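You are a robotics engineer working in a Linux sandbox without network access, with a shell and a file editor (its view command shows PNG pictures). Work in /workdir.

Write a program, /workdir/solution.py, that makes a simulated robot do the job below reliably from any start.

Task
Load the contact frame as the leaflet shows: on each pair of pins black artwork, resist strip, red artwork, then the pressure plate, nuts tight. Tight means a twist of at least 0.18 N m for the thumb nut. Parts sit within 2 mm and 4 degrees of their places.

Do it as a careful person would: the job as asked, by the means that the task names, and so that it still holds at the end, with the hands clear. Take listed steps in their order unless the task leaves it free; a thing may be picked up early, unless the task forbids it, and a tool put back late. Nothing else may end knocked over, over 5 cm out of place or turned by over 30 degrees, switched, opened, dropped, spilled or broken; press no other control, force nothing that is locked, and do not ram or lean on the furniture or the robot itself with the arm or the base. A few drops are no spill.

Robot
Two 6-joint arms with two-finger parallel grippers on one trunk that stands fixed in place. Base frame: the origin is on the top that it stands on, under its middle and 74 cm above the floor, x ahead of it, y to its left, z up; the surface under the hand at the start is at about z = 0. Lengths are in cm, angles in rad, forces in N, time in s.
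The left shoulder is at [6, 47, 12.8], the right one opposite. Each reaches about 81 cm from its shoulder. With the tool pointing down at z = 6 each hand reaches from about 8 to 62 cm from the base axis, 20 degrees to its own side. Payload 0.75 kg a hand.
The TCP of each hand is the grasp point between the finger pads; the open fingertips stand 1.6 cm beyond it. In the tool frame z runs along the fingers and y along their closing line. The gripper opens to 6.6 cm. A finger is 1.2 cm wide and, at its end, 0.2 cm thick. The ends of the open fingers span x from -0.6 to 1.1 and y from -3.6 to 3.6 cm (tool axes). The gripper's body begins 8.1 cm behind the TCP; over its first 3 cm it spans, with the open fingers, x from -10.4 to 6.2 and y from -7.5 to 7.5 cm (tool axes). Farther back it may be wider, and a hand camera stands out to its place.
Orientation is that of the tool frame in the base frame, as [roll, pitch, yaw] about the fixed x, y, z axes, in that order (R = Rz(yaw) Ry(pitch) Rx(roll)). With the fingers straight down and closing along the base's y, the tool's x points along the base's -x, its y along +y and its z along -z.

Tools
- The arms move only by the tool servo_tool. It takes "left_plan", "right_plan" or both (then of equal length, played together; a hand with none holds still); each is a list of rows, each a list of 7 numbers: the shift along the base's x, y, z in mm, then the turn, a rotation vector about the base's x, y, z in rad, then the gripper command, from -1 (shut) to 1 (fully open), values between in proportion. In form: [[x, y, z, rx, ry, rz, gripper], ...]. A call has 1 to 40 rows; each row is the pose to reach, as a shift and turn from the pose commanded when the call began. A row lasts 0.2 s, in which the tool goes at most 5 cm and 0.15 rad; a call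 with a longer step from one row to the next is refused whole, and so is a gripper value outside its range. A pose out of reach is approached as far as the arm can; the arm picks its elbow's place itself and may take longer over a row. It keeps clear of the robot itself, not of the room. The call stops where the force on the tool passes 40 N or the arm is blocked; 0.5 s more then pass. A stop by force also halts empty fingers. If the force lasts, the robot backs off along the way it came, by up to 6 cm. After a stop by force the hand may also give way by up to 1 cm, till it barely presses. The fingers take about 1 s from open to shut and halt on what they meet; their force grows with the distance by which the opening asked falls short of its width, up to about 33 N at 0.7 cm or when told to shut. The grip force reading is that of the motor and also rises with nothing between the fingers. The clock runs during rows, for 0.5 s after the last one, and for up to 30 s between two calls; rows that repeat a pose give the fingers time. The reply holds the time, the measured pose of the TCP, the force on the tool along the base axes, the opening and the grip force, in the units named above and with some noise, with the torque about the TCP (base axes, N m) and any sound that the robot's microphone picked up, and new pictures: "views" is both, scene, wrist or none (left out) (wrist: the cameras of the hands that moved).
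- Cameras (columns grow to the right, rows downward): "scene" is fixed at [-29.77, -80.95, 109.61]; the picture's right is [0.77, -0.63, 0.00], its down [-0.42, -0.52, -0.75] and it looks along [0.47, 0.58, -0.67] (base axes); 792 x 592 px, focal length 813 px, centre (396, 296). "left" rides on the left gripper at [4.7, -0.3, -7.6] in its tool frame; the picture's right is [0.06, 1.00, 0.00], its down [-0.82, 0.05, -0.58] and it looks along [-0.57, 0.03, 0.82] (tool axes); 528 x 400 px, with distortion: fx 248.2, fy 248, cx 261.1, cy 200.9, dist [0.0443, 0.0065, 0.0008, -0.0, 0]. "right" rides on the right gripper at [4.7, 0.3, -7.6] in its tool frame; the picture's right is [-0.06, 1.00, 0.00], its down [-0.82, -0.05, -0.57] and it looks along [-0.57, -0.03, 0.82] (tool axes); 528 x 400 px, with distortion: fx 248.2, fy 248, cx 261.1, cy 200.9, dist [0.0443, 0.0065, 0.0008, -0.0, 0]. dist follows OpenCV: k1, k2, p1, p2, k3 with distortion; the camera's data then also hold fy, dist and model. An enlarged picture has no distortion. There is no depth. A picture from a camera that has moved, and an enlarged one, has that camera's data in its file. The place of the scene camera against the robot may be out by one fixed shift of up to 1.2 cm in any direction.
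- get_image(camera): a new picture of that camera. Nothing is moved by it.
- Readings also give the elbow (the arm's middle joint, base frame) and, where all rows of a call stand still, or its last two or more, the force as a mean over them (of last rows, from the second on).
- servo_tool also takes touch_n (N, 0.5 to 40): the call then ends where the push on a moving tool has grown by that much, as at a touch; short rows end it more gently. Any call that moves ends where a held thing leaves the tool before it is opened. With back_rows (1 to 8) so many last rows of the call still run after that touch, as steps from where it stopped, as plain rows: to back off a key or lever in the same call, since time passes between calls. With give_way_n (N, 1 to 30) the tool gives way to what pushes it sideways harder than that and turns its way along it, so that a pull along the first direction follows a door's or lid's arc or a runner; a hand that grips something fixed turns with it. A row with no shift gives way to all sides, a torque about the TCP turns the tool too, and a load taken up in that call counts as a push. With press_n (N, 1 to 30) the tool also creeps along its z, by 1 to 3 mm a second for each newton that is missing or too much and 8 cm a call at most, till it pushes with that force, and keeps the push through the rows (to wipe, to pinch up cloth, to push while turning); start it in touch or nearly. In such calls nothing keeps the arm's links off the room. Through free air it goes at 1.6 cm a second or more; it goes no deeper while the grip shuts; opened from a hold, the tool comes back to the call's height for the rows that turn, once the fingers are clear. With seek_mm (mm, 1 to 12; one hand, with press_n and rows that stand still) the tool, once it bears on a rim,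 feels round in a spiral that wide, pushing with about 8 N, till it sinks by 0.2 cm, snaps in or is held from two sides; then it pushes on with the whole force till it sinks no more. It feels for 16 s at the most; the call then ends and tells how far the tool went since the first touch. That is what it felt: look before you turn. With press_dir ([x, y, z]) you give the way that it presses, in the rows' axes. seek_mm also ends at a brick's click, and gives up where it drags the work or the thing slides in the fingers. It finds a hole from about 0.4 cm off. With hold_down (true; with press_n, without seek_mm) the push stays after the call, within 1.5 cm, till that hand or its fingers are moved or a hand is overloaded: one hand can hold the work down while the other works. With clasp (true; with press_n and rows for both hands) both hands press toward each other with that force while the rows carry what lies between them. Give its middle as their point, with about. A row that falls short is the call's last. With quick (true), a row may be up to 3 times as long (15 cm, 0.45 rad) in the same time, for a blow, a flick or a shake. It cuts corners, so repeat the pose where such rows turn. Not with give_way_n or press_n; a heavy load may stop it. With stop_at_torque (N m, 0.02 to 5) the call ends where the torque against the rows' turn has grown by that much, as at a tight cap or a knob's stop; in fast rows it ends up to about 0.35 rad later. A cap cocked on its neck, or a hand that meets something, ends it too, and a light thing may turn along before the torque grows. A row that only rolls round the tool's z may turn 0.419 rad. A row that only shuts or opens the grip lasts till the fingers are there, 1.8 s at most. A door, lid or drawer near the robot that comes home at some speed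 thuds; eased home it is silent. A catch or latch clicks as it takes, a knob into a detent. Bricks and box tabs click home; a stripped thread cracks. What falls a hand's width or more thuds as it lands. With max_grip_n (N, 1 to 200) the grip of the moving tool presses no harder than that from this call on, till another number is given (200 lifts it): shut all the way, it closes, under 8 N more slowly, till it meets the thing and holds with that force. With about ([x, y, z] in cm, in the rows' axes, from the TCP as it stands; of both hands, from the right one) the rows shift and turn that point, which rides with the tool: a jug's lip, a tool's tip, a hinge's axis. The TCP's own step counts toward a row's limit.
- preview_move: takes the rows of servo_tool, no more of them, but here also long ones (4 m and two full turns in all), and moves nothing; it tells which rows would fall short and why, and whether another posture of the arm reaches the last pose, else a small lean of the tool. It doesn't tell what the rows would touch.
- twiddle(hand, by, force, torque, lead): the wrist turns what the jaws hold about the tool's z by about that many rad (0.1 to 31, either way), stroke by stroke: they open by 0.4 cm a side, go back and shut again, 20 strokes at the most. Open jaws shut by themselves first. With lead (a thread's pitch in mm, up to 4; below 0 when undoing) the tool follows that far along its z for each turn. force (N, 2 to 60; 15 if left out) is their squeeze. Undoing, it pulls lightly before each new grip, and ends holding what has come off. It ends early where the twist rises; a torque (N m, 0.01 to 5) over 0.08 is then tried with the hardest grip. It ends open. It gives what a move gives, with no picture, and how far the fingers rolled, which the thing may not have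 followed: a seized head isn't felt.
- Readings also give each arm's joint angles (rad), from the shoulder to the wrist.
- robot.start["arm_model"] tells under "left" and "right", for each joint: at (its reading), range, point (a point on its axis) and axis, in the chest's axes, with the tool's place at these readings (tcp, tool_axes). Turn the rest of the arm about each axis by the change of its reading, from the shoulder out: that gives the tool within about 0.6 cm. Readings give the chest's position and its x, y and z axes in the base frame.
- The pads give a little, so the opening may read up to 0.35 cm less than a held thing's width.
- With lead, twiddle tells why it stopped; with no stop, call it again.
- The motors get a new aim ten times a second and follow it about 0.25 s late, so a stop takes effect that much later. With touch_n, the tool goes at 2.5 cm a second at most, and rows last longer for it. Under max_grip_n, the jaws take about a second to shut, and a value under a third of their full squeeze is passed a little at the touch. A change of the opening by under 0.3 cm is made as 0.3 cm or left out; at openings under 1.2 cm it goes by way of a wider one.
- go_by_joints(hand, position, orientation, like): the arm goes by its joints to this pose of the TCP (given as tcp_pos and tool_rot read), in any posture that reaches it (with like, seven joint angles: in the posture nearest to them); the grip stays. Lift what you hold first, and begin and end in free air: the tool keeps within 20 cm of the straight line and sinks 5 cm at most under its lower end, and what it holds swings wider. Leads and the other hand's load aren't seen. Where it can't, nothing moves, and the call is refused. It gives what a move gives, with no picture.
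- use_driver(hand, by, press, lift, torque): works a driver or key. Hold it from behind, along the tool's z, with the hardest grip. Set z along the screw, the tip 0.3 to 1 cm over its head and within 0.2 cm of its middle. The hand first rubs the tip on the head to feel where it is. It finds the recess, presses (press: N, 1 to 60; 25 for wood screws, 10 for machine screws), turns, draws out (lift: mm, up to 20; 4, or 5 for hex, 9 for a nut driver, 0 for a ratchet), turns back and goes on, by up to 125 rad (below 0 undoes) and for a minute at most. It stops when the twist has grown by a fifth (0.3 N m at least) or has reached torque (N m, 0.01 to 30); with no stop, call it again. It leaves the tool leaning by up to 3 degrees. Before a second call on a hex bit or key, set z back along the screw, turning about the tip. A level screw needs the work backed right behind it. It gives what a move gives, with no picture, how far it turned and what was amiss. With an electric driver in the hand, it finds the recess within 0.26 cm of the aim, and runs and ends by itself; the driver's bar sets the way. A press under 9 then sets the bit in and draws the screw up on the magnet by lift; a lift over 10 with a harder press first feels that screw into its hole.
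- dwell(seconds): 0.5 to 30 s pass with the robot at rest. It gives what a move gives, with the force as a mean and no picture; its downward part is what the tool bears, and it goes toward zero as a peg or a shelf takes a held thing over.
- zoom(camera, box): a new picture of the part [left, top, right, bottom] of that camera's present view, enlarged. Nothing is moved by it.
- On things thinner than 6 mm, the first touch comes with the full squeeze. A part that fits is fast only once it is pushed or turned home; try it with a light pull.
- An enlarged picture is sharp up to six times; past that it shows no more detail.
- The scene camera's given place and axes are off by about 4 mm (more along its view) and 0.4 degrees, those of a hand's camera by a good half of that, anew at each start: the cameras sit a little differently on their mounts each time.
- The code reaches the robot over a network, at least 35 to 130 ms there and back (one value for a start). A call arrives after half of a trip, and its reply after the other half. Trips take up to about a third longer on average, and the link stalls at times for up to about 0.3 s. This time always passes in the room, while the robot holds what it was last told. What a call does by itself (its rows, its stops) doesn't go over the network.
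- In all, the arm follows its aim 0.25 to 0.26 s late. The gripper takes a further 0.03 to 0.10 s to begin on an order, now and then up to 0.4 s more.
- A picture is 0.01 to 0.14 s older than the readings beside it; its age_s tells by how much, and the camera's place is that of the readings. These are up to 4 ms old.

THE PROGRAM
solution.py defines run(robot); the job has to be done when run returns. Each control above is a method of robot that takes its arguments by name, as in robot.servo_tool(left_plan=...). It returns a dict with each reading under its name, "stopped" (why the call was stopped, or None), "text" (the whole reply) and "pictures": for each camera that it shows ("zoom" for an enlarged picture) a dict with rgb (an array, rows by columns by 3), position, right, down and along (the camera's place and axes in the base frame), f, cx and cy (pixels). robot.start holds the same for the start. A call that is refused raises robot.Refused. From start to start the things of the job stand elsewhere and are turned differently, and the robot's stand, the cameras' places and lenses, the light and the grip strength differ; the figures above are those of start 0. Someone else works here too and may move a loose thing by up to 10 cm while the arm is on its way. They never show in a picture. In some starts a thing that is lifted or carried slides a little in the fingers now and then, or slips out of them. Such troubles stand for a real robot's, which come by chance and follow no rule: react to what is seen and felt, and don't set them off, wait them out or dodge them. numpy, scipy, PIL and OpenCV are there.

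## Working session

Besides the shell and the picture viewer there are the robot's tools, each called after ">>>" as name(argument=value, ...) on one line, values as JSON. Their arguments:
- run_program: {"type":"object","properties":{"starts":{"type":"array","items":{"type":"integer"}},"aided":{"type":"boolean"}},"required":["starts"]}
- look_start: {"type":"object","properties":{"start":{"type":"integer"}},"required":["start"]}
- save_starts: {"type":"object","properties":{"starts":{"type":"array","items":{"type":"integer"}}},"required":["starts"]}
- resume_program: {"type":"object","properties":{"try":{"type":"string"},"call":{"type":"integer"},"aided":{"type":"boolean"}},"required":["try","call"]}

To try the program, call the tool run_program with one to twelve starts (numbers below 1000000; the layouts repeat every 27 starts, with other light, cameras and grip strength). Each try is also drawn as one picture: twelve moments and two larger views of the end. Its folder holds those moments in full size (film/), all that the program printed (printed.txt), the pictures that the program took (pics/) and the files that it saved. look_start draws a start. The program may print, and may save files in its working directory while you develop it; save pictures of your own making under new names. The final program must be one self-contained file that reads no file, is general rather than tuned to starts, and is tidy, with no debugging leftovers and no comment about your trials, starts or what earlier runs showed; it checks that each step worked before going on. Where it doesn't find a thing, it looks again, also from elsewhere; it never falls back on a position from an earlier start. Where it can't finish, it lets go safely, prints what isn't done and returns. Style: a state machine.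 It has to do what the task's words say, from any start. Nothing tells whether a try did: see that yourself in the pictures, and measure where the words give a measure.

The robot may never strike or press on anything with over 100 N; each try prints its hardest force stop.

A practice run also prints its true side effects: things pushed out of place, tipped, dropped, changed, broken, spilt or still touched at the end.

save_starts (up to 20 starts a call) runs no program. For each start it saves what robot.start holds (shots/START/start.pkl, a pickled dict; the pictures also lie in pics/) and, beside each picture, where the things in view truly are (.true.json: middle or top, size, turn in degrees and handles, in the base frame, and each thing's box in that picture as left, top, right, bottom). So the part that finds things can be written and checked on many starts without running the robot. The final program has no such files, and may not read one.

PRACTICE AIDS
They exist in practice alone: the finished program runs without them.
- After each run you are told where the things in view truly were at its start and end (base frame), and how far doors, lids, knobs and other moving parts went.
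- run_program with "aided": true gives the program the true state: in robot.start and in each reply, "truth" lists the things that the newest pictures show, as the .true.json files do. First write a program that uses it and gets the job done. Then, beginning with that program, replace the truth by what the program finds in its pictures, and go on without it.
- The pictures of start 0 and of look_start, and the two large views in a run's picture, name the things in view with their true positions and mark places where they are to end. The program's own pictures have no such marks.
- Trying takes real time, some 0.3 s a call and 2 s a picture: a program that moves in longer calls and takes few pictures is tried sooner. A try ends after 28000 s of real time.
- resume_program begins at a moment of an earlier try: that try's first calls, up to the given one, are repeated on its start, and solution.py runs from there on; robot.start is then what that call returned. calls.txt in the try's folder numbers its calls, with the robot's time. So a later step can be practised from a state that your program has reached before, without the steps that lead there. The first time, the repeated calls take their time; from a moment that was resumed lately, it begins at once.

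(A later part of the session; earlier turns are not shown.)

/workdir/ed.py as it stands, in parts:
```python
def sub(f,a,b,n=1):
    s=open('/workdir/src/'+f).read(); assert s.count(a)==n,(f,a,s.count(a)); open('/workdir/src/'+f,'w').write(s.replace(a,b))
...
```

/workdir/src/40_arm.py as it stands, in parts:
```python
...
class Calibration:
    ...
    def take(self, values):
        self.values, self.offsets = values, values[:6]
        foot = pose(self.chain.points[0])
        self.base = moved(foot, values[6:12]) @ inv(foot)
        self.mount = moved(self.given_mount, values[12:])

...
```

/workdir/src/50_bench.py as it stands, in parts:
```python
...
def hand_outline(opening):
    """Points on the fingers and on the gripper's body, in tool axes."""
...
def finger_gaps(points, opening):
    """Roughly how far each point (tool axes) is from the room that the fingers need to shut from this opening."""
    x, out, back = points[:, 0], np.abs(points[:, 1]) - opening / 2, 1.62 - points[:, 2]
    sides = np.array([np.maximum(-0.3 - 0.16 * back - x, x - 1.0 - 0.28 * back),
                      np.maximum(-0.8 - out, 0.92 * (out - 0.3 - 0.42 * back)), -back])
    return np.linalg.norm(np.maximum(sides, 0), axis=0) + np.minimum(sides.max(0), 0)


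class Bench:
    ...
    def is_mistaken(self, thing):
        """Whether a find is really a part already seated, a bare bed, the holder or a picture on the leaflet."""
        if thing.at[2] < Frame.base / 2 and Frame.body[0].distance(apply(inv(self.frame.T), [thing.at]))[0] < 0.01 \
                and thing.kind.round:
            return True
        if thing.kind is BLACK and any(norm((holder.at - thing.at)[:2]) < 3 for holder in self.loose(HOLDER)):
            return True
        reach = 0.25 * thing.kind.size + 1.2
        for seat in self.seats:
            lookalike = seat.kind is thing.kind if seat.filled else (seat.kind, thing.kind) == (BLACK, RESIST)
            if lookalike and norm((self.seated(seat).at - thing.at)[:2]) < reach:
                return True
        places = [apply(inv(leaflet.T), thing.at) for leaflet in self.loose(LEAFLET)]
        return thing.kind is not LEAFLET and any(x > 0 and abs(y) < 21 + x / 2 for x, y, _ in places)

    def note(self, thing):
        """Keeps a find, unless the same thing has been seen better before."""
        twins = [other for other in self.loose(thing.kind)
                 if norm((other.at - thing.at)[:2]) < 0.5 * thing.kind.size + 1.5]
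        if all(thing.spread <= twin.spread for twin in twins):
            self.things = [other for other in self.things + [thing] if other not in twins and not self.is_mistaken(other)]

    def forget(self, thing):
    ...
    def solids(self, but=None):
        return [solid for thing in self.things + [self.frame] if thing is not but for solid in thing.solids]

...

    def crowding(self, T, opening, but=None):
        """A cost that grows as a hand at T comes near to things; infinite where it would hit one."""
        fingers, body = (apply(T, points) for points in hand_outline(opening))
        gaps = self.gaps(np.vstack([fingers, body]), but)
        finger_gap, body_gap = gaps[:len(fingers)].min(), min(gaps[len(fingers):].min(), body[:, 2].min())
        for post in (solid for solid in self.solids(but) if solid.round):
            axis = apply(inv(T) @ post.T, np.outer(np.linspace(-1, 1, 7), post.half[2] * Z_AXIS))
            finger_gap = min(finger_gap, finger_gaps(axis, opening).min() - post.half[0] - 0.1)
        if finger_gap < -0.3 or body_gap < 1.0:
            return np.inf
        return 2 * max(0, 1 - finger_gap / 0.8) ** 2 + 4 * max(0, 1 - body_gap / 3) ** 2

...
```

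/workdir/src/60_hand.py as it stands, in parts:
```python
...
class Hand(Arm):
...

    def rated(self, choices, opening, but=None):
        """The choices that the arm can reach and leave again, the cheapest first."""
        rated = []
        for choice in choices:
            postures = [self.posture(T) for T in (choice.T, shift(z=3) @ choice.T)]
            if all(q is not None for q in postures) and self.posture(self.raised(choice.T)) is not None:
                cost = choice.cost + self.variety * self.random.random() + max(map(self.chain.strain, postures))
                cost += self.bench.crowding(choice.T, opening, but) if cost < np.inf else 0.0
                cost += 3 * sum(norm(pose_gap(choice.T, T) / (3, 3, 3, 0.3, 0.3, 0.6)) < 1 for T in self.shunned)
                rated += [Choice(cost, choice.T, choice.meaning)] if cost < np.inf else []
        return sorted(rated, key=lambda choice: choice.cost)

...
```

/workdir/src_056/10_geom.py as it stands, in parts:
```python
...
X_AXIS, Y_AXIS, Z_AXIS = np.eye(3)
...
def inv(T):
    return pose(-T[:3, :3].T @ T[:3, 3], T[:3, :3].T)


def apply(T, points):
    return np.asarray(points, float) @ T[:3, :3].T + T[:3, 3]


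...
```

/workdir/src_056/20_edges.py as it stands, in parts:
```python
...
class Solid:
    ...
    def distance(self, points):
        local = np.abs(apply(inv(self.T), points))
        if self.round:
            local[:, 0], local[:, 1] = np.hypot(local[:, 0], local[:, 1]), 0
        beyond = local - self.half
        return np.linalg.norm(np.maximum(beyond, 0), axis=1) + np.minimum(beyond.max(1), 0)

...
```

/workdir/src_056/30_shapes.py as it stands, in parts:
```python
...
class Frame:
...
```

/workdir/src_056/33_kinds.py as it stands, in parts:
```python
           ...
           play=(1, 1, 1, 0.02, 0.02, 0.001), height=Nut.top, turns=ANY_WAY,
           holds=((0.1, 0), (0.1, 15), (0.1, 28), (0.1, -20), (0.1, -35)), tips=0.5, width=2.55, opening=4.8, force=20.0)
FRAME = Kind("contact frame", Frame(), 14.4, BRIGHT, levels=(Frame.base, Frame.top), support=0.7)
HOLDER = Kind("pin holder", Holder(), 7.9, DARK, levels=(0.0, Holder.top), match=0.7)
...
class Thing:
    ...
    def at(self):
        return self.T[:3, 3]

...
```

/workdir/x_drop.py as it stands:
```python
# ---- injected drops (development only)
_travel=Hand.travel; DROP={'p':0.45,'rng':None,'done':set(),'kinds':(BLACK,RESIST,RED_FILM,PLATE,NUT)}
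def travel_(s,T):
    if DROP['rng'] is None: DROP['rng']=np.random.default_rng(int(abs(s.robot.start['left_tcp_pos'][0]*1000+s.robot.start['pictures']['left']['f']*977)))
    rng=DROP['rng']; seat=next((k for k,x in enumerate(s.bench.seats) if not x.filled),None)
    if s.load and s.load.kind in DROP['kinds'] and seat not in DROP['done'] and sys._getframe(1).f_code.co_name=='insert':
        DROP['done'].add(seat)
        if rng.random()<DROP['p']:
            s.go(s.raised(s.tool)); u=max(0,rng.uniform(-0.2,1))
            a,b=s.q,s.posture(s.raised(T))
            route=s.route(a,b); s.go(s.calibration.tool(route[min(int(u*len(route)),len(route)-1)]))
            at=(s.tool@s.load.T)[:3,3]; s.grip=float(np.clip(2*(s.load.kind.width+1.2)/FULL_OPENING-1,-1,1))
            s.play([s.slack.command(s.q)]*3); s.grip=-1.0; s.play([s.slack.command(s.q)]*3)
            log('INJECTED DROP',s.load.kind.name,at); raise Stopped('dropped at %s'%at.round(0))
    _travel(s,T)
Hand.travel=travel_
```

```bash
cd /workdir && cat > /tmp/e.py <<'E'
from ed import *
sub('50_bench.py','''        for post in (solid for solid in self.solids(but) if solid.round):
            axis = apply(inv(T) @ post.T, np.outer(np.linspace(-1, 1, 7), post.half[2] * Z_AXIS))
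            finger_gap = min(finger_gap, finger_gaps(axis, opening).min() - post.half[0] - 0.1)
''','''        if part:
            finger_gap = min(finger_gap, self.gap_to_posts(T, opening, part))
''')
sub('50_bench.py','''    def crowding(self, T, opening, but=None):
        """A cost that grows as a hand at T comes near to things; infinite where it would hit one."""
        fingers, body = (apply(T, points) for points in hand_outline(opening))
        gaps = self.gaps(np.vstack([fingers, body]), but)
''','''    def gap_to_posts(self, T, opening, part):
        """How near the fingers of a hand at T come to a pin, stud or nut as they shut on a part."""
        posts = [solid for solid in self.solids(but=part) if solid.round]
        axes = [apply(inv(T) @ post.T, np.outer(np.linspace(-1, 1, 7), post.half[2] * Z_AXIS)) for post in posts]
        return min(finger_gaps(axis, opening).min() - post.half[0] - 0.1 for post, axis in zip(posts, axes))

    def crowding(self, T, opening, part=None):
        """A cost that grows as a hand at T comes near to things other than the part that it is to take.

        It is infinite where the hand would hit one.
        """
        fingers, body = (apply(T, points) for points in hand_outline(opening))
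        gaps = self.gaps(np.vstack([fingers, body]), but=part)
''')
sub('50_bench.py','''        if thing.at[2] < Frame.base / 2 and Frame.body[0].distance(apply(inv(self.frame.T), [thing.at]))[0] < 0.01 \\
                and thing.kind.round:
            return True
''','''        on_frame = np.all(np.abs(apply(inv(self.frame.T), thing.at)[:2]) < Frame.half)
        if thing.kind.round and on_frame and thing.at[2] < Frame.base / 2:
            return True
''')
sub('50_bench.py','''"""Whether a find is really a part already seated, a bare bed, the holder or a picture on the leaflet."""''','''"""Whether a find is really a part already seated, a bit of the frame, the holder or the leaflet's print."""''')
sub('50_bench.py','''            self.things = [other for other in self.things + [thing] if other not in twins and not self.is_mistaken(other)]
''','''            kept = [other for other in self.things if other not in twins] + [thing]
            self.things = [other for other in kept if not self.is_mistaken(other)]
''')
sub('60_hand.py','''    def rated(self, choices, opening, but=None):''','''    def rated(self, choices, opening, part=None):''')
sub('60_hand.py','''self.bench.crowding(choice.T, opening, but)''','''self.bench.crowding(choice.T, opening, part)''')
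sub('33_kinds.py','''holds=((0.1, 0), (0.1, 15), (0.1, 28), (0.1, -20), (0.1, -35)), tips=0.5, width=2.55, opening=4.8, force=20.0)''','''holds=((0.1, 0), (0.1, 15), (0.1, 28), (0.1, -20), (0.1, -35)),
           tips=0.5, width=2.55, opening=4.8, force=20.0)''')
E
PYTHONPATH=. python3 /tmp/e.py; grep -n "but=" trace.py devlib.py | head; sed -i "s/'kinds':(BLACK,RESIST,RED_FILM,PLATE,NUT)/'kinds':(BLACK,RESIST,RED_FILM,PLATE)/" x_drop.py; ./mk.sh devlib.py trace.py x_drop.py; awk 'length>120{print FILENAME": "FNR}' src/*.py; cat trace.py
```

```text
2091 solution.py
# ---- tracing (development only)
LOG=open('log.txt','w',buffering=1); CALLS=[0]; DBG={'fits':True}
def log(*a): print('[%d]'%CALLS[0],*a,file=LOG)
class Counting:
    def __init__(s,r): s.r=r; s.start=r.start; s.Refused=r.Refused; s.t=0
    def __getattr__(s,n):
        f=getattr(s.r,n)
        def g(**k):
            CALLS[0]+=1; r=f(**k); s.t=r.get('t',s.t)
            if 'left_wrist_torque' in r: s.tq=r['left_wrist_torque'][2]
            if 'truth' in r: s.truth=r['truth']
            if n in('servo_tool','dwell'):
                x=[l for l in extra(r) if not l.startswith(('servo_tool','dwell'))]
                if r['stopped'] or any(w in r['text'] for w in('sound','thud','click','crack','reach','short')): log('REPLY',r['stopped'],[l for l in x if not l.startswith('stopped')])
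            if n=='preview_move' and 'every row is in reach' not in r['text']: log('   preview',r['text'][:DBG.get('n',260)].replace('\n',' | '))
            return r
        return g
_fit=fit_shape; INSEARCH=[0]
_best=best_fit
def best_fit(views,shape,T,freedom,reach,starts,**k):
    r=_best(views,shape,T,freedom,reach,starts,**k)
    if not INSEARCH[0]:
        im=draw(views[-1],shape,r.T); cv2.putText(im,'%d s%.2f v%.2f'%(CALLS[0],r.support,r.shown),(330,18),0,.55,(255,255,255),1,cv2.LINE_AA); save(im,type(shape).__name__)
        log('   fit d%03d'%NSAVE[0],type(shape).__name__,'s%.2f v%.2f d%.0f'%(r.support,r.shown,norm(T[:3,3])),show(inv(T)@r.T))
    return r
def wrapm(cls,name,fmt=None,search=False):
    f=getattr(cls,name)
    def g(s,*a,**k):
        INSEARCH[0]+=search
        try: r=f(s,*a,**k)
        except Exception as e:
            if fmt: log('  ',name,'RAISED',e)
            raise
        finally: INSEARCH[0]-=search
        if fmt:
            t=fmt(s,a,r)
            if t: log('  ',name,t)
        return r
    setattr(cls,name,g)
def th(t): return '%s(%.1f,%.1f,%.2f|%.0f)'%(t.kind.name,*t.at,yaw_of(t.T)/DEG)
def hl(T): z=T[:3,2]; return 'tips%s head%.0f lean%.0f'%(apply(T,FINGERTIP).round(1),wrap(yaw_of(T)+np.pi)/DEG,np.arcsin(T[2,0])/DEG)
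wrapm(Overhead,'find',None,True); wrapm(Overhead,'things',lambda s,a,r:' '.join(th(t) for t in r),True)
wrapm(Hand,'first_allowed',lambda s,a,r:a[0] and '%s n%d '%(s.side,len(a[0]))+('None' if r is None else 'k%d cost%.1f %s'%([c is r for c in a[0]].index(True),r.cost,hl(r.T))))
wrapm(Arm,'set_fingers',lambda s,a,r:'%s -> %s tips%s'%(a,r,apply(s.tool,FINGERTIP)))
wrapm(Arm,'dip',lambda s,a,r:'%.2f mark%s'%(a[0],apply(inv(s.bench.frame.T)@s.tool,apply(s.load.T,s.load.kind.marks)).round(2).tolist()))
wrapm(Arm,'settle',lambda s,a,r:'miss %.2f %.2f'%s.miss(*a[:2]))
wrapm(Arm,'roll',lambda s,a,r:a[0]!=STROKE and '%.2f q6 %.2f tw %.2f open %.2f %s'%(a[0],s.q[5],s.twist,s.opening,apply(s.tool,NUT_IN_HAND)))
def tyaw(s):
    t=[t for t in getattr(s.robot,'truth',[]) if t['name']=='thumb nut' and norm((np.array(t['centre'])-s.tool[:3,3])[:2])<4]
    return t and t[0]['yaw']
wrapm(Hand,'knurl',lambda s,a,r:'%.1f truth %s'%(r/DEG,tyaw(s)),True); wrapm(Hand,'tighten',lambda s,a,r:str(r))
wrapm(Hand,'sight',lambda s,a,r:('nut at %s'%(s.camera@r.T)[:3,3]) if a[0].kind is NUT else None)
_col=colour_of
def colour_of(view,shape,T):
    r=_col(view,shape,T)
    if r is None and isinstance(shape,(Nut,Leaflet,Frame)): log('   no colour',type(shape).__name__,T[:3,3])
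    return r
for st in State:
    if st is not State.DONE:
        def mk(n):
            f=getattr(Job,n)
            def g(s):
                if n!='next_step': log(n.upper(),'t=%.0f'%s.robot.t,s.hand.side,(s.seat.kind.name,s.seat.at) if s.seat else '',th(s.part) if s.part else '')
                if n=='recover':
                    log('TROUBLE',s.trouble)
                    if not isinstance(s.trouble,Trouble):
                        import traceback; tb=''.join(traceback.format_exception(type(s.trouble),s.trouble,s.trouble.__traceback__)); log('UNFORESEEN',tb); print('UNFORESEEN',tb[-600:])
                return f(s)
            setattr(Job,n,g)
        mk(st.name.lower())
wrapm(Hand,'sees_seated',lambda s,a,r:'' if r else 'NO')
def run(robot):
    t0=time.process_time(); j=Job(Counting(robot)); j.run(); print('cpu %.0f'%(time.process_time()-t0),[round(s.twist,2) for s in j.bench.seats[-2:]])
_col2=colour_of
def colour_of(view,shape,T):
    r=_col2(view,shape,T)
    if isinstance(shape,Pin):
        c=view.sample(view.pixels(apply(T,[(0,0,3.4)]))[None])[0,0]; log('   pin colour',r is BRIGHT,c.round(),np.percentile(view.rgb[::4,::4,0],90),'d%.0f'%norm(T[:3,3]))
    return r
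_settle=Arm.settle; _go=Arm.go; INSET=[]
def settle_(s,T,*a,**k):
    INSET.append([])
    try: return _settle(s,T,*a,**k)
    finally:
        L=INSET.pop()
        if len(L)>3 or sys.exc_info()[0]:
            for l in L: log('      go',l)
def go_(s,T,touching=False):
    _go(s,T,touching)
    if INSET: INSET[-1].append('%s dq%s lead%s q%s'%((apply(s.tool,FINGERTIP)-apply(T,FINGERTIP)).round(2),((s.q-s.posture(T))*1e3).round(1),((s.command-s.q)*1e3).round(1),s.q.round(2)))
Arm.settle=settle_; Arm.go=go_
def colvals(view,shape,T):
    edges = seen_edges(shape, inv(T)[:3, 3])
    edges = edges.only((edges.tone == edges.tone[0]).all(1) & (np.abs(edges.along[:, 2]) < 0.1))
    edges = edges.only(project_edges(view, edges, T)[2])
    if len(edges.at) == 0: return None
    pixels = view.pixels(apply(T, edges.at + 0.45 * edges.inward))
    return [int(v) for v in np.r_[np.median(view.sample(pixels[None])[0], axis=0),np.percentile(view.rgb[::4, ::4, 0], 90)]]
COL=open('col.txt','w',buffering=1)
_hf=Hand.fit
def hf(s,view,thing,*a):
    r=_hf(s,view,thing,*a)
    if thing.kind in (BLACK,RESIST,RED_FILM,PLATE): print(CALLS[0],thing.kind.name.split()[0],'%.2f %.2f'%(r.support,r.shown),colvals(view,thing.shape,r.T),_col(view,thing.shape,r.T) is thing.kind.colour,file=COL)
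    return r
Hand.fit=hf
_sf=Arm.set_fingers
def sf(s,opening,force=None):
    a=apply(s.tool,FINGERTIP); sd=s.slack.sides(s.q,s.command); r=_sf(s,opening,force); d=apply(s.tool,FINGERTIP)-a
    if opening==0 and abs(d[2])>0.12: log('   RISE',d,'sides',sd,'fric',(s.slack.values[6:12]*1e3).round(1))
    return r
Arm.set_fingers=sf
```

>>> run_program(starts=[58,75,77,80,81,82,83,84], aided=true)

```text
start 58: the program ran to its end; ended at 1265 s after 929 calls; force stops 0; side effects: none; picture: runs/061_start58/film.png
truly, at the start (base frame, cm): register pin middle [20.2, 48.8, 2.1], turned 103.0 degrees; register pin middle [21.1, 44.9, 2.1], turned 103.0 degrees; register pin middle [21.9, 41.0, 2.1], turned 103.0 degrees; register pin middle [22.8, 37.1, 2.1], turned 103.0 degrees; bottom artwork middle [35.9, 40.6, 1.6], turned 10.0 degrees; resist strip middle [51.7, 43.4, 1.5], turned 10.0 degrees; top artwork middle [43.8, 42.0, 1.6], turned 10.0 degrees; bottom artwork middle [41.1, -4.9, 1.6], turned 2.0 degrees; resist strip middle [33.1, -5.2, 1.5], turned 2.0 degrees; top artwork middle [49.1, -4.5, 1.6], turned 2.0 degrees; pressure plate middle [47.5, 18.6, 1.7], turned -86.0 degrees; thumb nut middle [17.3, 12.4, 0.8], turned 166.0 degrees; thumb nut middle [26.2, -16.1, 0.8], turned 107.0 degrees; leaflet middle [59.9, -51.0, 13.3], turned -90.0 degrees; spacer sleeve middle [42.5, -33.0, 1.6], turned 90.0 degrees; spacer sleeve middle [36.5, -33.0, 1.6], turned 90.0 degrees
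truly, at the end (base frame, cm): register pin middle [25.4, 14.0, 2.9], turned 44.0 degrees; register pin middle [36.6, 14.0, 2.9], turned 57.0 degrees; register pin middle [25.4, 24.0, 2.9], turned 79.0 degrees; register pin middle [36.6, 24.0, 2.9], turned 137.0 degrees; bottom artwork middle [31.0, 14.0, 2.5], turned -90.0 degrees; resist strip middle [31.0, 24.0, 2.8], turned 90.0 degrees; top artwork middle [31.0, 14.0, 3.0], turned -90.0 degrees; bottom artwork middle [31.0, 24.0, 2.6], turned -90.0 degrees; resist strip middle [31.1, 14.0, 2.8], turned -90.0 degrees; top artwork middle [30.9, 24.0, 3.0], turned -89.0 degrees; pressure plate middle [31.0, 19.0, 4.9], turned 90.0 degrees; thumb nut middle [31.0, 9.0, 4.8], turned -151.0 degrees; thumb nut middle [31.0, 29.0, 4.8], turned -128.0 degrees; register pin holder middle [21.3, 42.9, 0.7], turned -77.0 degrees; spacer sleeve middle [30.5, -33.0, 1.6], turned 90.0 degrees; spacer sleeve middle [36.5, -33.0, 1.6], turned 90.0 degrees
PLACE: dropped at [36. 34. 10.]
PLACE: dropped at [52. 41. 10.]
PLACE: dropped at [47. -0.  9.]
The contact frame is loaded and its nuts are tight.
cpu 66 [np.float64(0.3), np.float64(0.39)]

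start 75: the program ran to its end; ended at 1118 s after 899 calls; force stops 0; side effects: none; picture: runs/061_start75/film.png
truly, at the start (base frame, cm): register pin middle [19.8, 36.4, 2.1], turned 84.0 degrees; register pin middle [19.4, 32.4, 2.1], turned 84.0 degrees; register pin middle [19.0, 28.4, 2.1], turned 84.0 degrees; register pin middle [18.6, 24.4, 2.1], turned 84.0 degrees; bottom artwork middle [31.8, 45.4, 1.6], turned 0.0 degrees; resist strip middle [47.8, 45.5, 1.5], turned 0.0 degrees; top artwork middle [39.8, 45.5, 1.6], turned 0.0 degrees; bottom artwork middle [40.1, -5.9, 1.6], turned -2.0 degrees; resist strip middle [32.1, -5.6, 1.5], turned -2.0 degrees; top artwork middle [48.1, -6.2, 1.6], turned -2.0 degrees; pressure plate middle [46.6, 17.3, 1.7], turned -99.0 degrees; thumb nut middle [25.3, -11.3, 0.8], turned 10.0 degrees; thumb nut middle [10.4, -1.7, 0.8], turned 143.0 degrees; leaflet middle [59.9, -51.0, 13.3], turned -90.0 degrees; spacer sleeve middle [42.5, -33.0, 1.6], turned 90.0 degrees; spacer sleeve middle [36.5, -33.0, 1.6], turned 90.0 degrees
truly, at the end (base frame, cm): register pin middle [25.4, 14.0, 2.9], turned 56.0 degrees; register pin middle [36.6, 14.0, 2.9], turned 137.0 degrees; register pin middle [25.4, 24.0, 2.9], turned 133.0 degrees; register pin middle [36.6, 24.0, 2.9], turned 147.0 degrees; resist strip middle [30.9, 24.1, 2.8], turned 90.0 degrees; top artwork middle [30.9, 13.9, 3.1], turned 90.0 degrees; bottom artwork middle [31.0, 24.1, 2.6], turned -90.0 degrees; resist strip middle [31.0, 14.0, 2.8], turned -90.0 degrees; top artwork middle [30.9, 24.0, 3.0], turned -89.0 degrees; pressure plate middle [30.9, 19.0, 4.9], turned 90.0 degrees; thumb nut middle [31.0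, 29.0, 4.8], turned 125.0 degrees; thumb nut middle [31.0, 9.0, 4.8], turned -109.0 degrees; artwork rest middle [39.8, 45.6, 0.7], turned -90.0 degrees; spacer sleeve middle [30.5, -33.0, 1.6], turned 90.0 degrees; spacer sleeve middle [36.5, -33.0, 1.6], turned 90.0 degrees; bellows cup middle [30.5, -27.5, 2.0], turned -90.0 degrees
PLACE: dropped at [45. 42. 10.]
The contact frame is loaded and its nuts are tight.
cpu 51 [np.float64(0.26), np.float64(0.35)]

start 77: the program ran to its end; ended at 658 s after 538 calls; force stops 1, the hardest at 47 N; side effects: none; picture: runs/061_start77/film.png
truly, at the start (base frame, cm): register pin middle [19.0, 35.2, 2.1], turned 81.0 degrees; register pin middle [18.3, 31.2, 2.1], turned 81.0 degrees; register pin middle [17.7, 27.2, 2.1], turned 81.0 degrees; register pin middle [17.1, 23.3, 2.1], turned 81.0 degrees; bottom artwork middle [34.2, 46.5, 1.6], turned 1.0 degrees; resist strip middle [50.2, 46.7, 1.5], turned 1.0 degrees; top artwork middle [42.2, 46.6, 1.6], turned 1.0 degrees; bottom artwork middle [34.7, -3.7, 1.6], turned -5.0 degrees; resist strip middle [26.7, -3.0, 1.5], turned -5.0 degrees; top artwork middle [42.7, -4.5, 1.6], turned -5.0 degrees; pressure plate middle [47.6, 21.4, 1.7], turned -91.0 degrees; thumb nut middle [20.0, -12.0, 0.8], turned 93.0 degrees; thumb nut middle [49.8, -5.2, 0.8], turned -8.0 degrees; leaflet middle [59.9, -51.0, 13.3], turned -90.0 degrees; spacer sleeve middle [42.5, -33.0, 1.6], turned 90.0 degrees; spacer sleeve middle [36.5, -33.0, 1.6], turned 90.0 degrees
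truly, at the end (base frame, cm): register pin middle [25.4, 14.0, 2.9], turned 123.0 degrees; register pin middle [36.6, 14.0, 2.9], turned 135.0 degrees; register pin middle [25.4, 24.0, 2.9], turned 136.0 degrees; register pin middle [36.6, 24.0, 2.9], turned 122.0 degrees; bottom artwork middle [31.1, 23.9, 2.6], turned 90.0 degrees; resist strip middle [50.2, 46.7, 1.5], turned 1.0 degrees; top artwork middle [42.2, 46.6, 1.6], turned 1.0 degrees; bottom artwork middle [31.0, 14.0, 2.6], turned -90.0 degrees; resist strip middle [29.2, 3.9, 0.1], turned -94.0 degrees; top artwork middle [42.7, -5.4, 1.6], turned -5.0 degrees; pressure plate middle [47.6, 21.4, 1.7], turned -91.0 degrees; thumb nut middle [20.0, -12.0, 0.8], turned 93.0 degrees; thumb nut middle [49.8, -5.2, 0.8], turned -8.0 degrees; artwork rest middle [42.2, 46.6, 0.7], turned -89.0 degrees; spacer sleeve middle [30.5, -33.0, 1.6], turned 90.0 degrees; spacer sleeve middle [36.5, -33.0, 1.6], turned 90.0 degrees
PLACE: dropped at [30.  7. 10.]
PICK: the left hand is held off [26.9  4.7  1.4]
PICK: the left hand is held off [32.6  4.5  1.4]
PICK: the left hand is held off [32.6  4.5  1.4]
PICK: the left hand stopped: stopped in row 1 (left hand): the force on the tool passed its limit at 47 N (the readings are from after the stop); the commanded pose is now the measured one
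PICK: the resist strip at [29.7  4.7  0. ] cannot be reached
PICK: the left hand is held off [26.9  4.9  1.4]
PICK: the left hand is held off [32.6  4.5  1.4]
PICK: the left hand is held off [26.9  4.9  1.4]
PICK: the left hand is held off [32.6  4.5  1.4]
PICK: the left hand is held off [26.9  4.9  1.4]
Not done: a resist strip is not in its place; a red artwork is not in its place; a pressure plate is not in its place; a thumb nut is not in its place.
cpu 65 [0.0, 0.0]

start 80: the program ran to its end; ended at 610 s after 524 calls; force stops 2, the hardest at 45 N; side effects: none; picture: runs/061_start80/film.png
truly, at the start (base frame, cm): register pin middle [15.6, 36.2, 2.1], turned 81.0 degrees; register pin middle [14.9, 32.3, 2.1], turned 81.0 degrees; register pin middle [14.3, 28.3, 2.1], turned 81.0 degrees; register pin middle [13.6, 24.4, 2.1], turned 81.0 degrees; bottom artwork middle [32.2, 41.2, 1.6], turned 1.0 degrees; resist strip middle [48.2, 41.3, 1.5], turned 1.0 degrees; top artwork middle [40.2, 41.2, 1.6], turned 1.0 degrees; bottom artwork middle [38.2, -7.1, 1.6], turned 13.0 degrees; resist strip middle [30.4, -8.9, 1.5], turned 13.0 degrees; top artwork middle [46.0, -5.4, 1.6], turned 13.0 degrees; pressure plate middle [47.4, 19.8, 1.7], turned -96.0 degrees; thumb nut middle [22.6, 2.5, 0.8], turned 56.0 degrees; thumb nut middle [12.1, 15.0, 0.8], turned 116.0 degrees; leaflet middle [59.9, -51.0, 13.3], turned -90.0 degrees; spacer sleeve middle [42.5, -33.0, 1.6], turned 90.0 degrees; spacer sleeve middle [36.5, -33.0, 1.6], turned 90.0 degrees
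truly, at the end (base frame, cm): register pin middle [25.4, 14.0, 2.9], turned 56.0 degrees; register pin middle [36.6, 14.0, 2.9], turned 90.0 degrees; register pin middle [25.4, 24.0, 2.9], turned 90.0 degrees; register pin middle [36.6, 23.9, 2.9], turned 94.0 degrees; resist strip middle [32.5, 26.2, 3.0], turned 87.0 degrees; top artwork middle [40.2, 41.2, 1.6], turned 1.0 degrees; bottom artwork middle [31.0, 23.9, 2.6], turned -90.0 degrees; resist strip middle [31.0, 14.0, 2.8], turned -90.0 degrees; top artwork middle [46.0, -5.4, 1.6], turned 13.0 degrees; pressure plate middle [47.4, 19.8, 1.7], turned -96.0 degrees; thumb nut middle [22.6, 2.5, 0.8], turned 56.0 degrees; thumb nut middle [12.1, 15.0, 0.8], turned 116.0 degrees; artwork rest middle [40.2, 41.2, 0.7], turned -89.0 degrees; spacer sleeve middle [30.5, -33.0, 1.6], turned 90.0 degrees; spacer sleeve middle [36.5, -33.0, 1.6], turned 90.0 degrees; bellows cup middle [30.5, -27.5, 2.0], turned -90.0 degrees
PLACE: dropped at [32. 24. 11.]
CHECK: the resist strip is not in its place
PICK: the left hand is held off [35.2 26.   3.2]
PICK: the left hand is held off [38.4 26.1  3.2]
PICK: the left hand is held off [35.2 25.9  3.2]
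PICK: the left hand is held off [38.4 25.7  3. ]
PICK: the left hand stopped: stopped in row 1 (left hand): the force on the tool passed its limit at 43 N (the readings are from after the stop); the commanded pose is now the measured one
PICK: the left hand is held off [38.5 25.7  3. ]
PICK: the left hand is held off [35.2 25.9  3.2]
PICK: the left hand stopped: stopped in row 1 (left hand): the force on the tool passed its limit at 45 N (the readings are from after the stop); the commanded pose is now the measured one
PICK: the resist strip at [32.2 25.   3. ] cannot be reached
Not done: a resist strip is not in its place; a red artwork is not in its place; a pressure plate is not in its place; a thumb nut is not in its place.
cpu 64 [0.0, 0.0]

start 81: the program ran to its end; ended at 1407 s after 1047 calls; force stops 0; side effects: none; picture: runs/061_start81/film.png
truly, at the start (base frame, cm): register pin middle [19.0, 43.6, 2.1], turned 84.0 degrees; register pin middle [18.6, 39.7, 2.1], turned 84.0 degrees; register pin middle [18.1, 35.7, 2.1], turned 84.0 degrees; register pin middle [17.7, 31.7, 2.1], turned 84.0 degrees; bottom artwork middle [32.4, 40.2, 1.6], turned 8.0 degrees; resist strip middle [48.2, 42.5, 1.5], turned 8.0 degrees; top artwork middle [40.3, 41.4, 1.6], turned 8.0 degrees; bottom artwork middle [38.1, -6.3, 1.6], turned -22.0 degrees; resist strip middle [30.7, -3.3, 1.5], turned -22.0 degrees; top artwork middle [45.5, -9.3, 1.6], turned -22.0 degrees; pressure plate middle [47.8, 19.4, 1.7], turned -87.0 degrees; thumb nut middle [16.1, -6.4, 0.8], turned -75.0 degrees; thumb nut middle [17.9, 14.1, 0.8], turned 142.0 degrees; artwork rest middle [38.1, -6.3, 0.7], turned -112.0 degrees; contact frame base middle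 [31.0, 19.0, 2.7], turned -90.0 degrees; artwork rest middle [40.3, 41.4, 0.7], turned -82.0 degrees
truly, at the end (base frame, cm): register pin middle [25.4, 14.0, 2.9], turned 34.0 degrees; register pin middle [36.6, 14.0, 2.9], turned 56.0 degrees; register pin middle [25.4, 23.9, 2.9], turned 79.0 degrees; register pin middle [36.6, 24.0, 2.9], turned 146.0 degrees; resist strip middle [31.0, 24.0, 2.8], turned 90.0 degrees; top artwork middle [30.9, 13.9, 3.0], turned 90.0 degrees; bottom artwork middle [31.0, 24.0, 2.5], turned -90.0 degrees; resist strip middle [31.0, 14.0, 2.8], turned -90.0 degrees; top artwork middle [31.1, 23.9, 3.0], turned 90.0 degrees; pressure plate middle [30.9, 18.9, 4.9], turned 90.0 degrees; thumb nut middle [31.0, 29.0, 4.8], turned 145.0 degrees; thumb nut middle [31.0, 9.0, 4.8], turned 176.0 degrees; artwork rest middle [40.3, 41.4, 0.7], turned -82.0 degrees; spacer sleeve middle [30.5, -33.0, 1.6], turned 90.0 degrees; spacer sleeve middle [36.5, -33.0, 1.6], turned 90.0 degrees; spacer sleeve middle [24.5, -33.0, 1.6], turned 90.0 degrees
PLACE: dropped at [30. 13. 10.]
PLACE: dropped at [46. 19.  8.]
PICK: the pressure plate is not seen at [46.5 18.5  0. ]
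The contact frame is loaded and its nuts are tight.
cpu 67 [np.float64(0.44), np.float64(0.23)]

start 82: the program ran to its end; ended at 1455 s after 921 calls; force stops 0; side effects: none; picture: runs/061_start82/film.png
truly, at the start (base frame, cm): register pin middle [23.0, 50.1, 2.1], turned 76.0 degrees; register pin middle [22.0, 46.2, 2.1], turned 76.0 degrees; register pin middle [21.1, 42.3, 2.1], turned 76.0 degrees; register pin middle [20.1, 38.4, 2.1], turned 76.0 degrees; bottom artwork middle [32.6, 41.4, 1.6], turned 0.0 degrees; resist strip middle [48.6, 41.5, 1.5], turned 0.0 degrees; top artwork middle [40.6, 41.4, 1.6], turned 0.0 degrees; bottom artwork middle [38.1, -4.8, 1.6], turned -8.0 degrees; resist strip middle [30.2, -3.6, 1.5], turned -8.0 degrees; top artwork middle [46.0, -6.0, 1.6], turned -8.0 degrees; pressure plate middle [46.1, 19.2, 1.7], turned -90.0 degrees; thumb nut middle [34.1, -15.4, 0.8], turned -124.0 degrees; thumb nut middle [16.7, -3.8, 0.8], turned 78.0 degrees; leaflet middle [59.9, -51.0, 13.3], turned -90.0 degrees; spacer sleeve middle [42.5, -33.0, 1.6], turned 90.0 degrees; spacer sleeve middle [36.5, -33.0, 1.6], turned 90.0 degrees
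truly, at the end (base frame, cm): register pin middle [36.6, 24.0, 2.9], turned 34.0 degrees; register pin middle [36.6, 14.0, 2.9], turned 34.0 degrees; register pin middle [25.4, 14.0, 2.9], turned 33.0 degrees; register pin middle [25.4, 24.0, 2.9], turned 56.0 degrees; bottom artwork middle [31.0, 13.9, 2.6], turned 90.0 degrees; resist strip middle [30.9, 23.9, 2.8], turned -90.0 degrees; top artwork middle [33.2, 19.3, 1.4], turned 91.0 degrees; bottom artwork middle [31.0, 24.0, 2.6], turned -90.0 degrees; resist strip middle [31.1, 13.9, 2.8], turned -90.0 degrees; top artwork middle [46.0, -6.0, 1.6], turned -8.0 degrees; pressure plate middle [46.1, 19.2, 1.7], turned -90.0 degrees; thumb nut middle [34.1, -15.4, 0.8], turned -124.0 degrees; thumb nut middle [16.7, -3.8, 0.8], turned 78.0 degrees; artwork rest middle [40.6, 41.4, 0.7], turned -90.0 degrees; register pin holder middle [21.5, 44.2, 0.7], turned -104.0 degrees; spacer sleeve middle [30.5, -33.0, 1.6], turned 90.0 degrees
PLACE: dropped at [30. -3. 10.]
PLACE: dropped at [32. 17. 10.]
PICK: the red artwork is not seen at [32.6 18.7  1.4]
PICK: the red artwork at [33.1 18.6  0. ] cannot be reached
PICK: the red artwork is not seen at [33.7 18.6 -0.4]
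PICK: the red artwork at [32.9 19.7  0. ] cannot be reached
PICK: the red artwork is not seen at [32.4 18.6  1.2]
PICK: the red artwork is not seen at [32.4 18.8  1.4]
PICK: the red artwork is not seen at [34.2 18.6 -1.6]
PICK: the red artwork at [32.4 19.   0.9] cannot be reached
PICK: the red artwork at [32.9 19.6  0. ] cannot be reached
PICK: the red artwork is not seen at [34.2 18.5 -1.6]
Not done: a red artwork is not in its place; a pressure plate is not in its place; a thumb nut is not in its place.
cpu 313 [0.0, 0.0]

start 83: the program ran to its end; ended at 408 s after 320 calls; force stops 0; side effects: none; picture: runs/061_start83/film.png
truly, at the start (base frame, cm): register pin middle [18.3, 41.0, 2.1], turned 75.0 degrees; register pin middle [17.3, 37.2, 2.1], turned 75.0 degrees; register pin middle [16.2, 33.3, 2.1], turned 75.0 degrees; register pin middle [15.2, 29.5, 2.1], turned 75.0 degrees; bottom artwork middle [32.7, 39.4, 1.6], turned -1.0 degrees; resist strip middle [48.7, 39.2, 1.5], turned -1.0 degrees; top artwork middle [40.7, 39.3, 1.6], turned -1.0 degrees; bottom artwork middle [39.8, -6.3, 1.6], turned -19.0 degrees; resist strip middle [32.3, -3.7, 1.5], turned -19.0 degrees; top artwork middle [47.4, -8.9, 1.6], turned -19.0 degrees; pressure plate middle [46.3, 16.3, 1.7], turned -94.0 degrees; thumb nut middle [9.8, -4.4, 0.8], turned -136.0 degrees; thumb nut middle [15.8, 14.4, 0.8], turned -17.0 degrees; leaflet middle [59.9, -51.0, 13.3], turned -90.0 degrees; spacer sleeve middle [42.5, -33.0, 1.6], turned 90.0 degrees; spacer sleeve middle [36.5, -33.0, 1.6], turned 90.0 degrees
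truly, at the end (base frame, cm): register pin middle [25.4, 14.0, 2.9], turned 45.0 degrees; register pin middle [36.6, 14.0, 2.9], turned 78.0 degrees; register pin middle [25.4, 24.0, 2.9], turned 137.0 degrees; register pin middle [36.6, 24.0, 2.9], turned 104.0 degrees; bottom artwork middle [31.2, 19.2, 1.4], turned -89.0 degrees; resist strip middle [48.7, 39.2, 1.5], turned -1.0 degrees; top artwork middle [40.7, 39.3, 1.6], turned -1.0 degrees; bottom artwork middle [39.8, -6.3, 1.6], turned -19.0 degrees; resist strip middle [32.3, -3.7, 1.5], turned -19.0 degrees; top artwork middle [47.4, -8.9, 1.6], turned -19.0 degrees; pressure plate middle [46.3, 16.3, 1.7], turned -94.0 degrees; thumb nut middle [9.8, -4.4, 0.8], turned -136.0 degrees; thumb nut middle [15.8, 14.4, 0.8], turned -17.0 degrees; artwork rest middle [40.7, 39.3, 0.7], turned -91.0 degrees; spacer sleeve middle [30.5, -33.0, 1.6], turned 90.0 degrees; spacer sleeve middle [36.5, -33.0, 1.6], turned 90.0 degrees
PLACE: dropped at [30. 13. 10.]
CHECK: the black artwork is not in its place
PICK: the black artwork at [30.1 17.5  1.4] cannot be reached
PICK: the black artwork at [30.2 17.6  1.4] cannot be reached
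PICK: the black artwork at [30.1 17.6  1.4] cannot be reached
PICK: the black artwork at [30.1 17.6  1.4] cannot be reached
PICK: the black artwork at [30.1 17.6  1.4] cannot be reached
PICK: the black artwork at [30.2 17.6  1.4] cannot be reached
PICK: the black artwork at [30.1 17.6  1.4] cannot be reached
PICK: the black artwork at [30.1 17.6  1.4] cannot be reached
PICK: the black artwork at [30.1 17.6  1.4] cannot be reached
Not done: a black artwork is not in its place; a resist strip is not in its place; a red artwork is not in its place; a pressure plate is not in its place; a thumb nut is not in its place.
cpu 60 [0.0, 0.0]

start 84: the program ran to its end; ended at 2185 s after 1411 calls; force stops 2, the hardest at 42 N; side effects: none; picture: runs/061_start84/film.png
truly, at the start (base frame, cm): register pin middle [18.5, 28.6, 2.1], turned 90.0 degrees; register pin middle [18.5, 24.6, 2.1], turned 90.0 degrees; bottom artwork middle [32.5, 43.4, 1.6], turned 2.0 degrees; resist strip middle [48.5, 44.1, 1.5], turned 2.0 degrees; top artwork middle [40.5, 43.8, 1.6], turned 2.0 degrees; bottom artwork middle [40.1, -6.0, 1.6], turned 5.0 degrees; resist strip middle [32.1, -6.7, 1.5], turned 5.0 degrees; top artwork middle [48.1, -5.3, 1.6], turned 5.0 degrees; pressure plate middle [46.4, 16.5, 1.7], turned -85.0 degrees; thumb nut middle [24.7, -15.3, 0.8], turned 8.0 degrees; thumb nut middle [14.9, 16.2, 0.8], turned -157.0 degrees; leaflet middle [59.9, -51.0, 13.3], turned -90.0 degrees; spacer sleeve middle [42.5, -33.0, 1.6], turned 90.0 degrees; spacer sleeve middle [36.5, -33.0, 1.6], turned 90.0 degrees; spacer sleeve middle [30.5, -33.0, 1.6], turned 90.0 degrees; bellows cup middle [42.5, -27.5, 2.0], turned -90.0 degrees
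truly, at the end (base frame, cm): register pin middle [25.4, 14.0, 2.9], turned 78.0 degrees; register pin middle [36.6, 13.9, 2.9], turned 131.0 degrees; register pin middle [25.4, 24.0, 2.9], turned 135.0 degrees; register pin middle [36.6, 24.0, 2.9], turned 131.0 degrees; resist strip middle [31.0, 24.0, 2.8], turned 90.0 degrees; top artwork middle [31.0, 14.0, 3.1], turned 89.0 degrees; resist strip middle [31.1, 14.0, 2.8], turned -91.0 degrees; top artwork middle [31.5, 18.5, 1.4], turned -89.0 degrees; pressure plate middle [46.4, 16.5, 1.7], turned -85.0 degrees; thumb nut middle [14.9, 16.2, 0.8], turned -157.0 degrees; artwork rest middle [40.5, 43.8, 0.7], turned -88.0 degrees; spacer sleeve middle [30.5, -33.0, 1.6], turned 90.0 degrees; spacer sleeve middle [36.5, -33.0, 1.6], turned 90.0 degrees; spacer sleeve middle [24.5, -33.0, 1.6], turned 90.0 degrees; spacer sleeve middle [42.5, -33.0, 1.6], turned 90.0 degrees; bellows cup middle [30.5, -27.5, 2.0], turned -90.0 degrees
PLACE: dropped at [33. 41. 10.]
PICK: the black artwork is not seen at [33.2 41.6  1.5]
PLACE: dropped at [40. -4. 10.]
PLACE: dropped at [33. -4. 10.]
PLACE: dropped at [34. 27. 10.]
PICK: the left hand is held off [40.1 26.9  2.9]
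PICK: the left hand is held off [27.6 26.3  3.2]
PICK: the left hand is held off [40.1 26.9  3. ]
PICK: the left hand is held off [40.1 27.1  3.2]
PICK: the left hand is held off [40.2 26.9  2.9]
PICK: the left hand is held off [40.1 27.4  3.2]
PICK: the left hand is held off [27.6 26.3  3.1]
PICK: the left hand is held off [27.6 26.4  3.3]
PLACE: dropped at [32. 24. 10.]
CHECK: the red artwork is not in its place
PICK: the left hand stopped: stopped in row 4 (left hand): the force on the tool passed its limit at 40 N (the readings are from after the stop); the commanded pose is now the measured one
CHECK: the red artwork is not in its place
PICK: the left hand stopped: stopped in row 4 (left hand): the force on the tool passed its limit at 42 N (the readings are from after the stop); the commanded pose is now the measured one
CHECK: the red artwork is not in its place
PICK: the red artwork at [32.2 18.7  0.4] cannot be reached
PICK: the red artwork at [32.3 18.7  1.4] cannot be reached
CHECK: the red artwork is not in its place
PICK: the red artwork is not seen at [32.1 18.8  0.9]
PICK: the red artwork at [32.2 18.7  1.4] cannot be reached
Not done: a red artwork is not in its place; a pressure plate is not in its place; a thumb nut is not in its place.
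cpu 453 [0.0, 0.0]
```

```bash
cd /workdir && for f in runs/0[3-5]*_start*/log.txt; do grep -H -E "TROUBLE" $f | grep -v -E "dropped at" | cut -c1-230; done | grep -E "left the fing|no longer|leaves|slip|held thing|lost" | head -50; echo; ls -d runs/0[3-5]*_start* | wc -l; grep -l "SCREW" runs/0[3-5]*_start*/log.txt | wc -l
```

```text
runs/041_start1/log.txt:[255] TROUBLE the black artwork has left the fingers
runs/041_start1/log.txt:[609] TROUBLE the red artwork has left the fingers
runs/041_start1/log.txt:[955] TROUBLE the left hand stopped: stopped in row 20 (left hand): the held thing left the tool; the commanded pose is now the measured one
runs/042_start1/log.txt:[256] TROUBLE the left hand stopped: stopped in row 3 (left hand): the held thing left the tool; the commanded pose is now the measured one
runs/042_start3/log.txt:[1060] TROUBLE the left hand stopped: stopped in row 1 (left hand): the held thing left the tool; the commanded pose is now the measured one
runs/042_start3/log.txt:[1087] TROUBLE the left hand stopped: stopped in row 2 (left hand): the held thing left the tool; the commanded pose is now the measured one
runs/042_start3/log.txt:[1125] TROUBLE the left hand stopped: stopped in row 2 (left hand): the held thing left the tool; the commanded pose is now the measured one
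runs/042_start3/log.txt:[1165] TROUBLE the left hand stopped: stopped in row 2 (left hand): the held thing left the tool; the commanded pose is now the measured one
runs/042_start3/log.txt:[1201] TROUBLE the left hand stopped: stopped in row 2 (left hand): the held thing left the tool; the commanded pose is now the measured one
runs/043_start1/log.txt:[352] TROUBLE the left hand stopped: stopped in row 1 (left hand): the held thing left the tool; the commanded pose is now the measured one
runs/043_start3/log.txt:[466] TROUBLE the left hand stopped: stopped in row 14 (left hand): the held thing left the tool; the commanded pose is now the measured one
runs/043_start3/log.txt:[810] TROUBLE the left hand stopped: stopped in row 40 (left hand): the held thing left the tool; the commanded pose is now the measured one
runs/043_start7/log.txt:[795] TROUBLE the left hand stopped: stopped in row 40 (left hand): the held thing left the tool; the commanded pose is now the measured one
runs/049_start14/log.txt:[460] TROUBLE the left hand stopped: stopped in row 1 (left hand): the held thing left the tool; the commanded pose is now the measured one
runs/049_start23/log.txt:[436] TROUBLE the left hand stopped: stopped in row 3 (left hand): the held thing left the tool; the commanded pose is now the measured one
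runs/049_start5/log.txt:[350] TROUBLE the left hand stopped: stopped in row 8 (left hand): the held thing left the tool; the commanded pose is now the measured one
runs/050_start5/log.txt:[360] TROUBLE the resist strip has left the fingers
runs/053_start44/log.txt:[447] TROUBLE the left hand stopped: stopped in row 3 (left hand): the held thing left the tool; the commanded pose is now the measured one
runs/056_start44/log.txt:[458] TROUBLE the left hand stopped: stopped in row 11 (left hand): the held thing left the tool; the commanded pose is now the measured one
runs/056_start44/log.txt:[536] TROUBLE the red artwork has left the fingers
runs/057_start55/log.txt:[333] TROUBLE the left hand stopped: stopped in row 13 (left hand): the held thing left the tool; the commanded pose is now the measured one
runs/057_start63/log.txt:[514] TROUBLE the left hand stopped: stopped in row 3 (left hand): the held thing left the tool; the commanded pose is now the measured one

91
52
```

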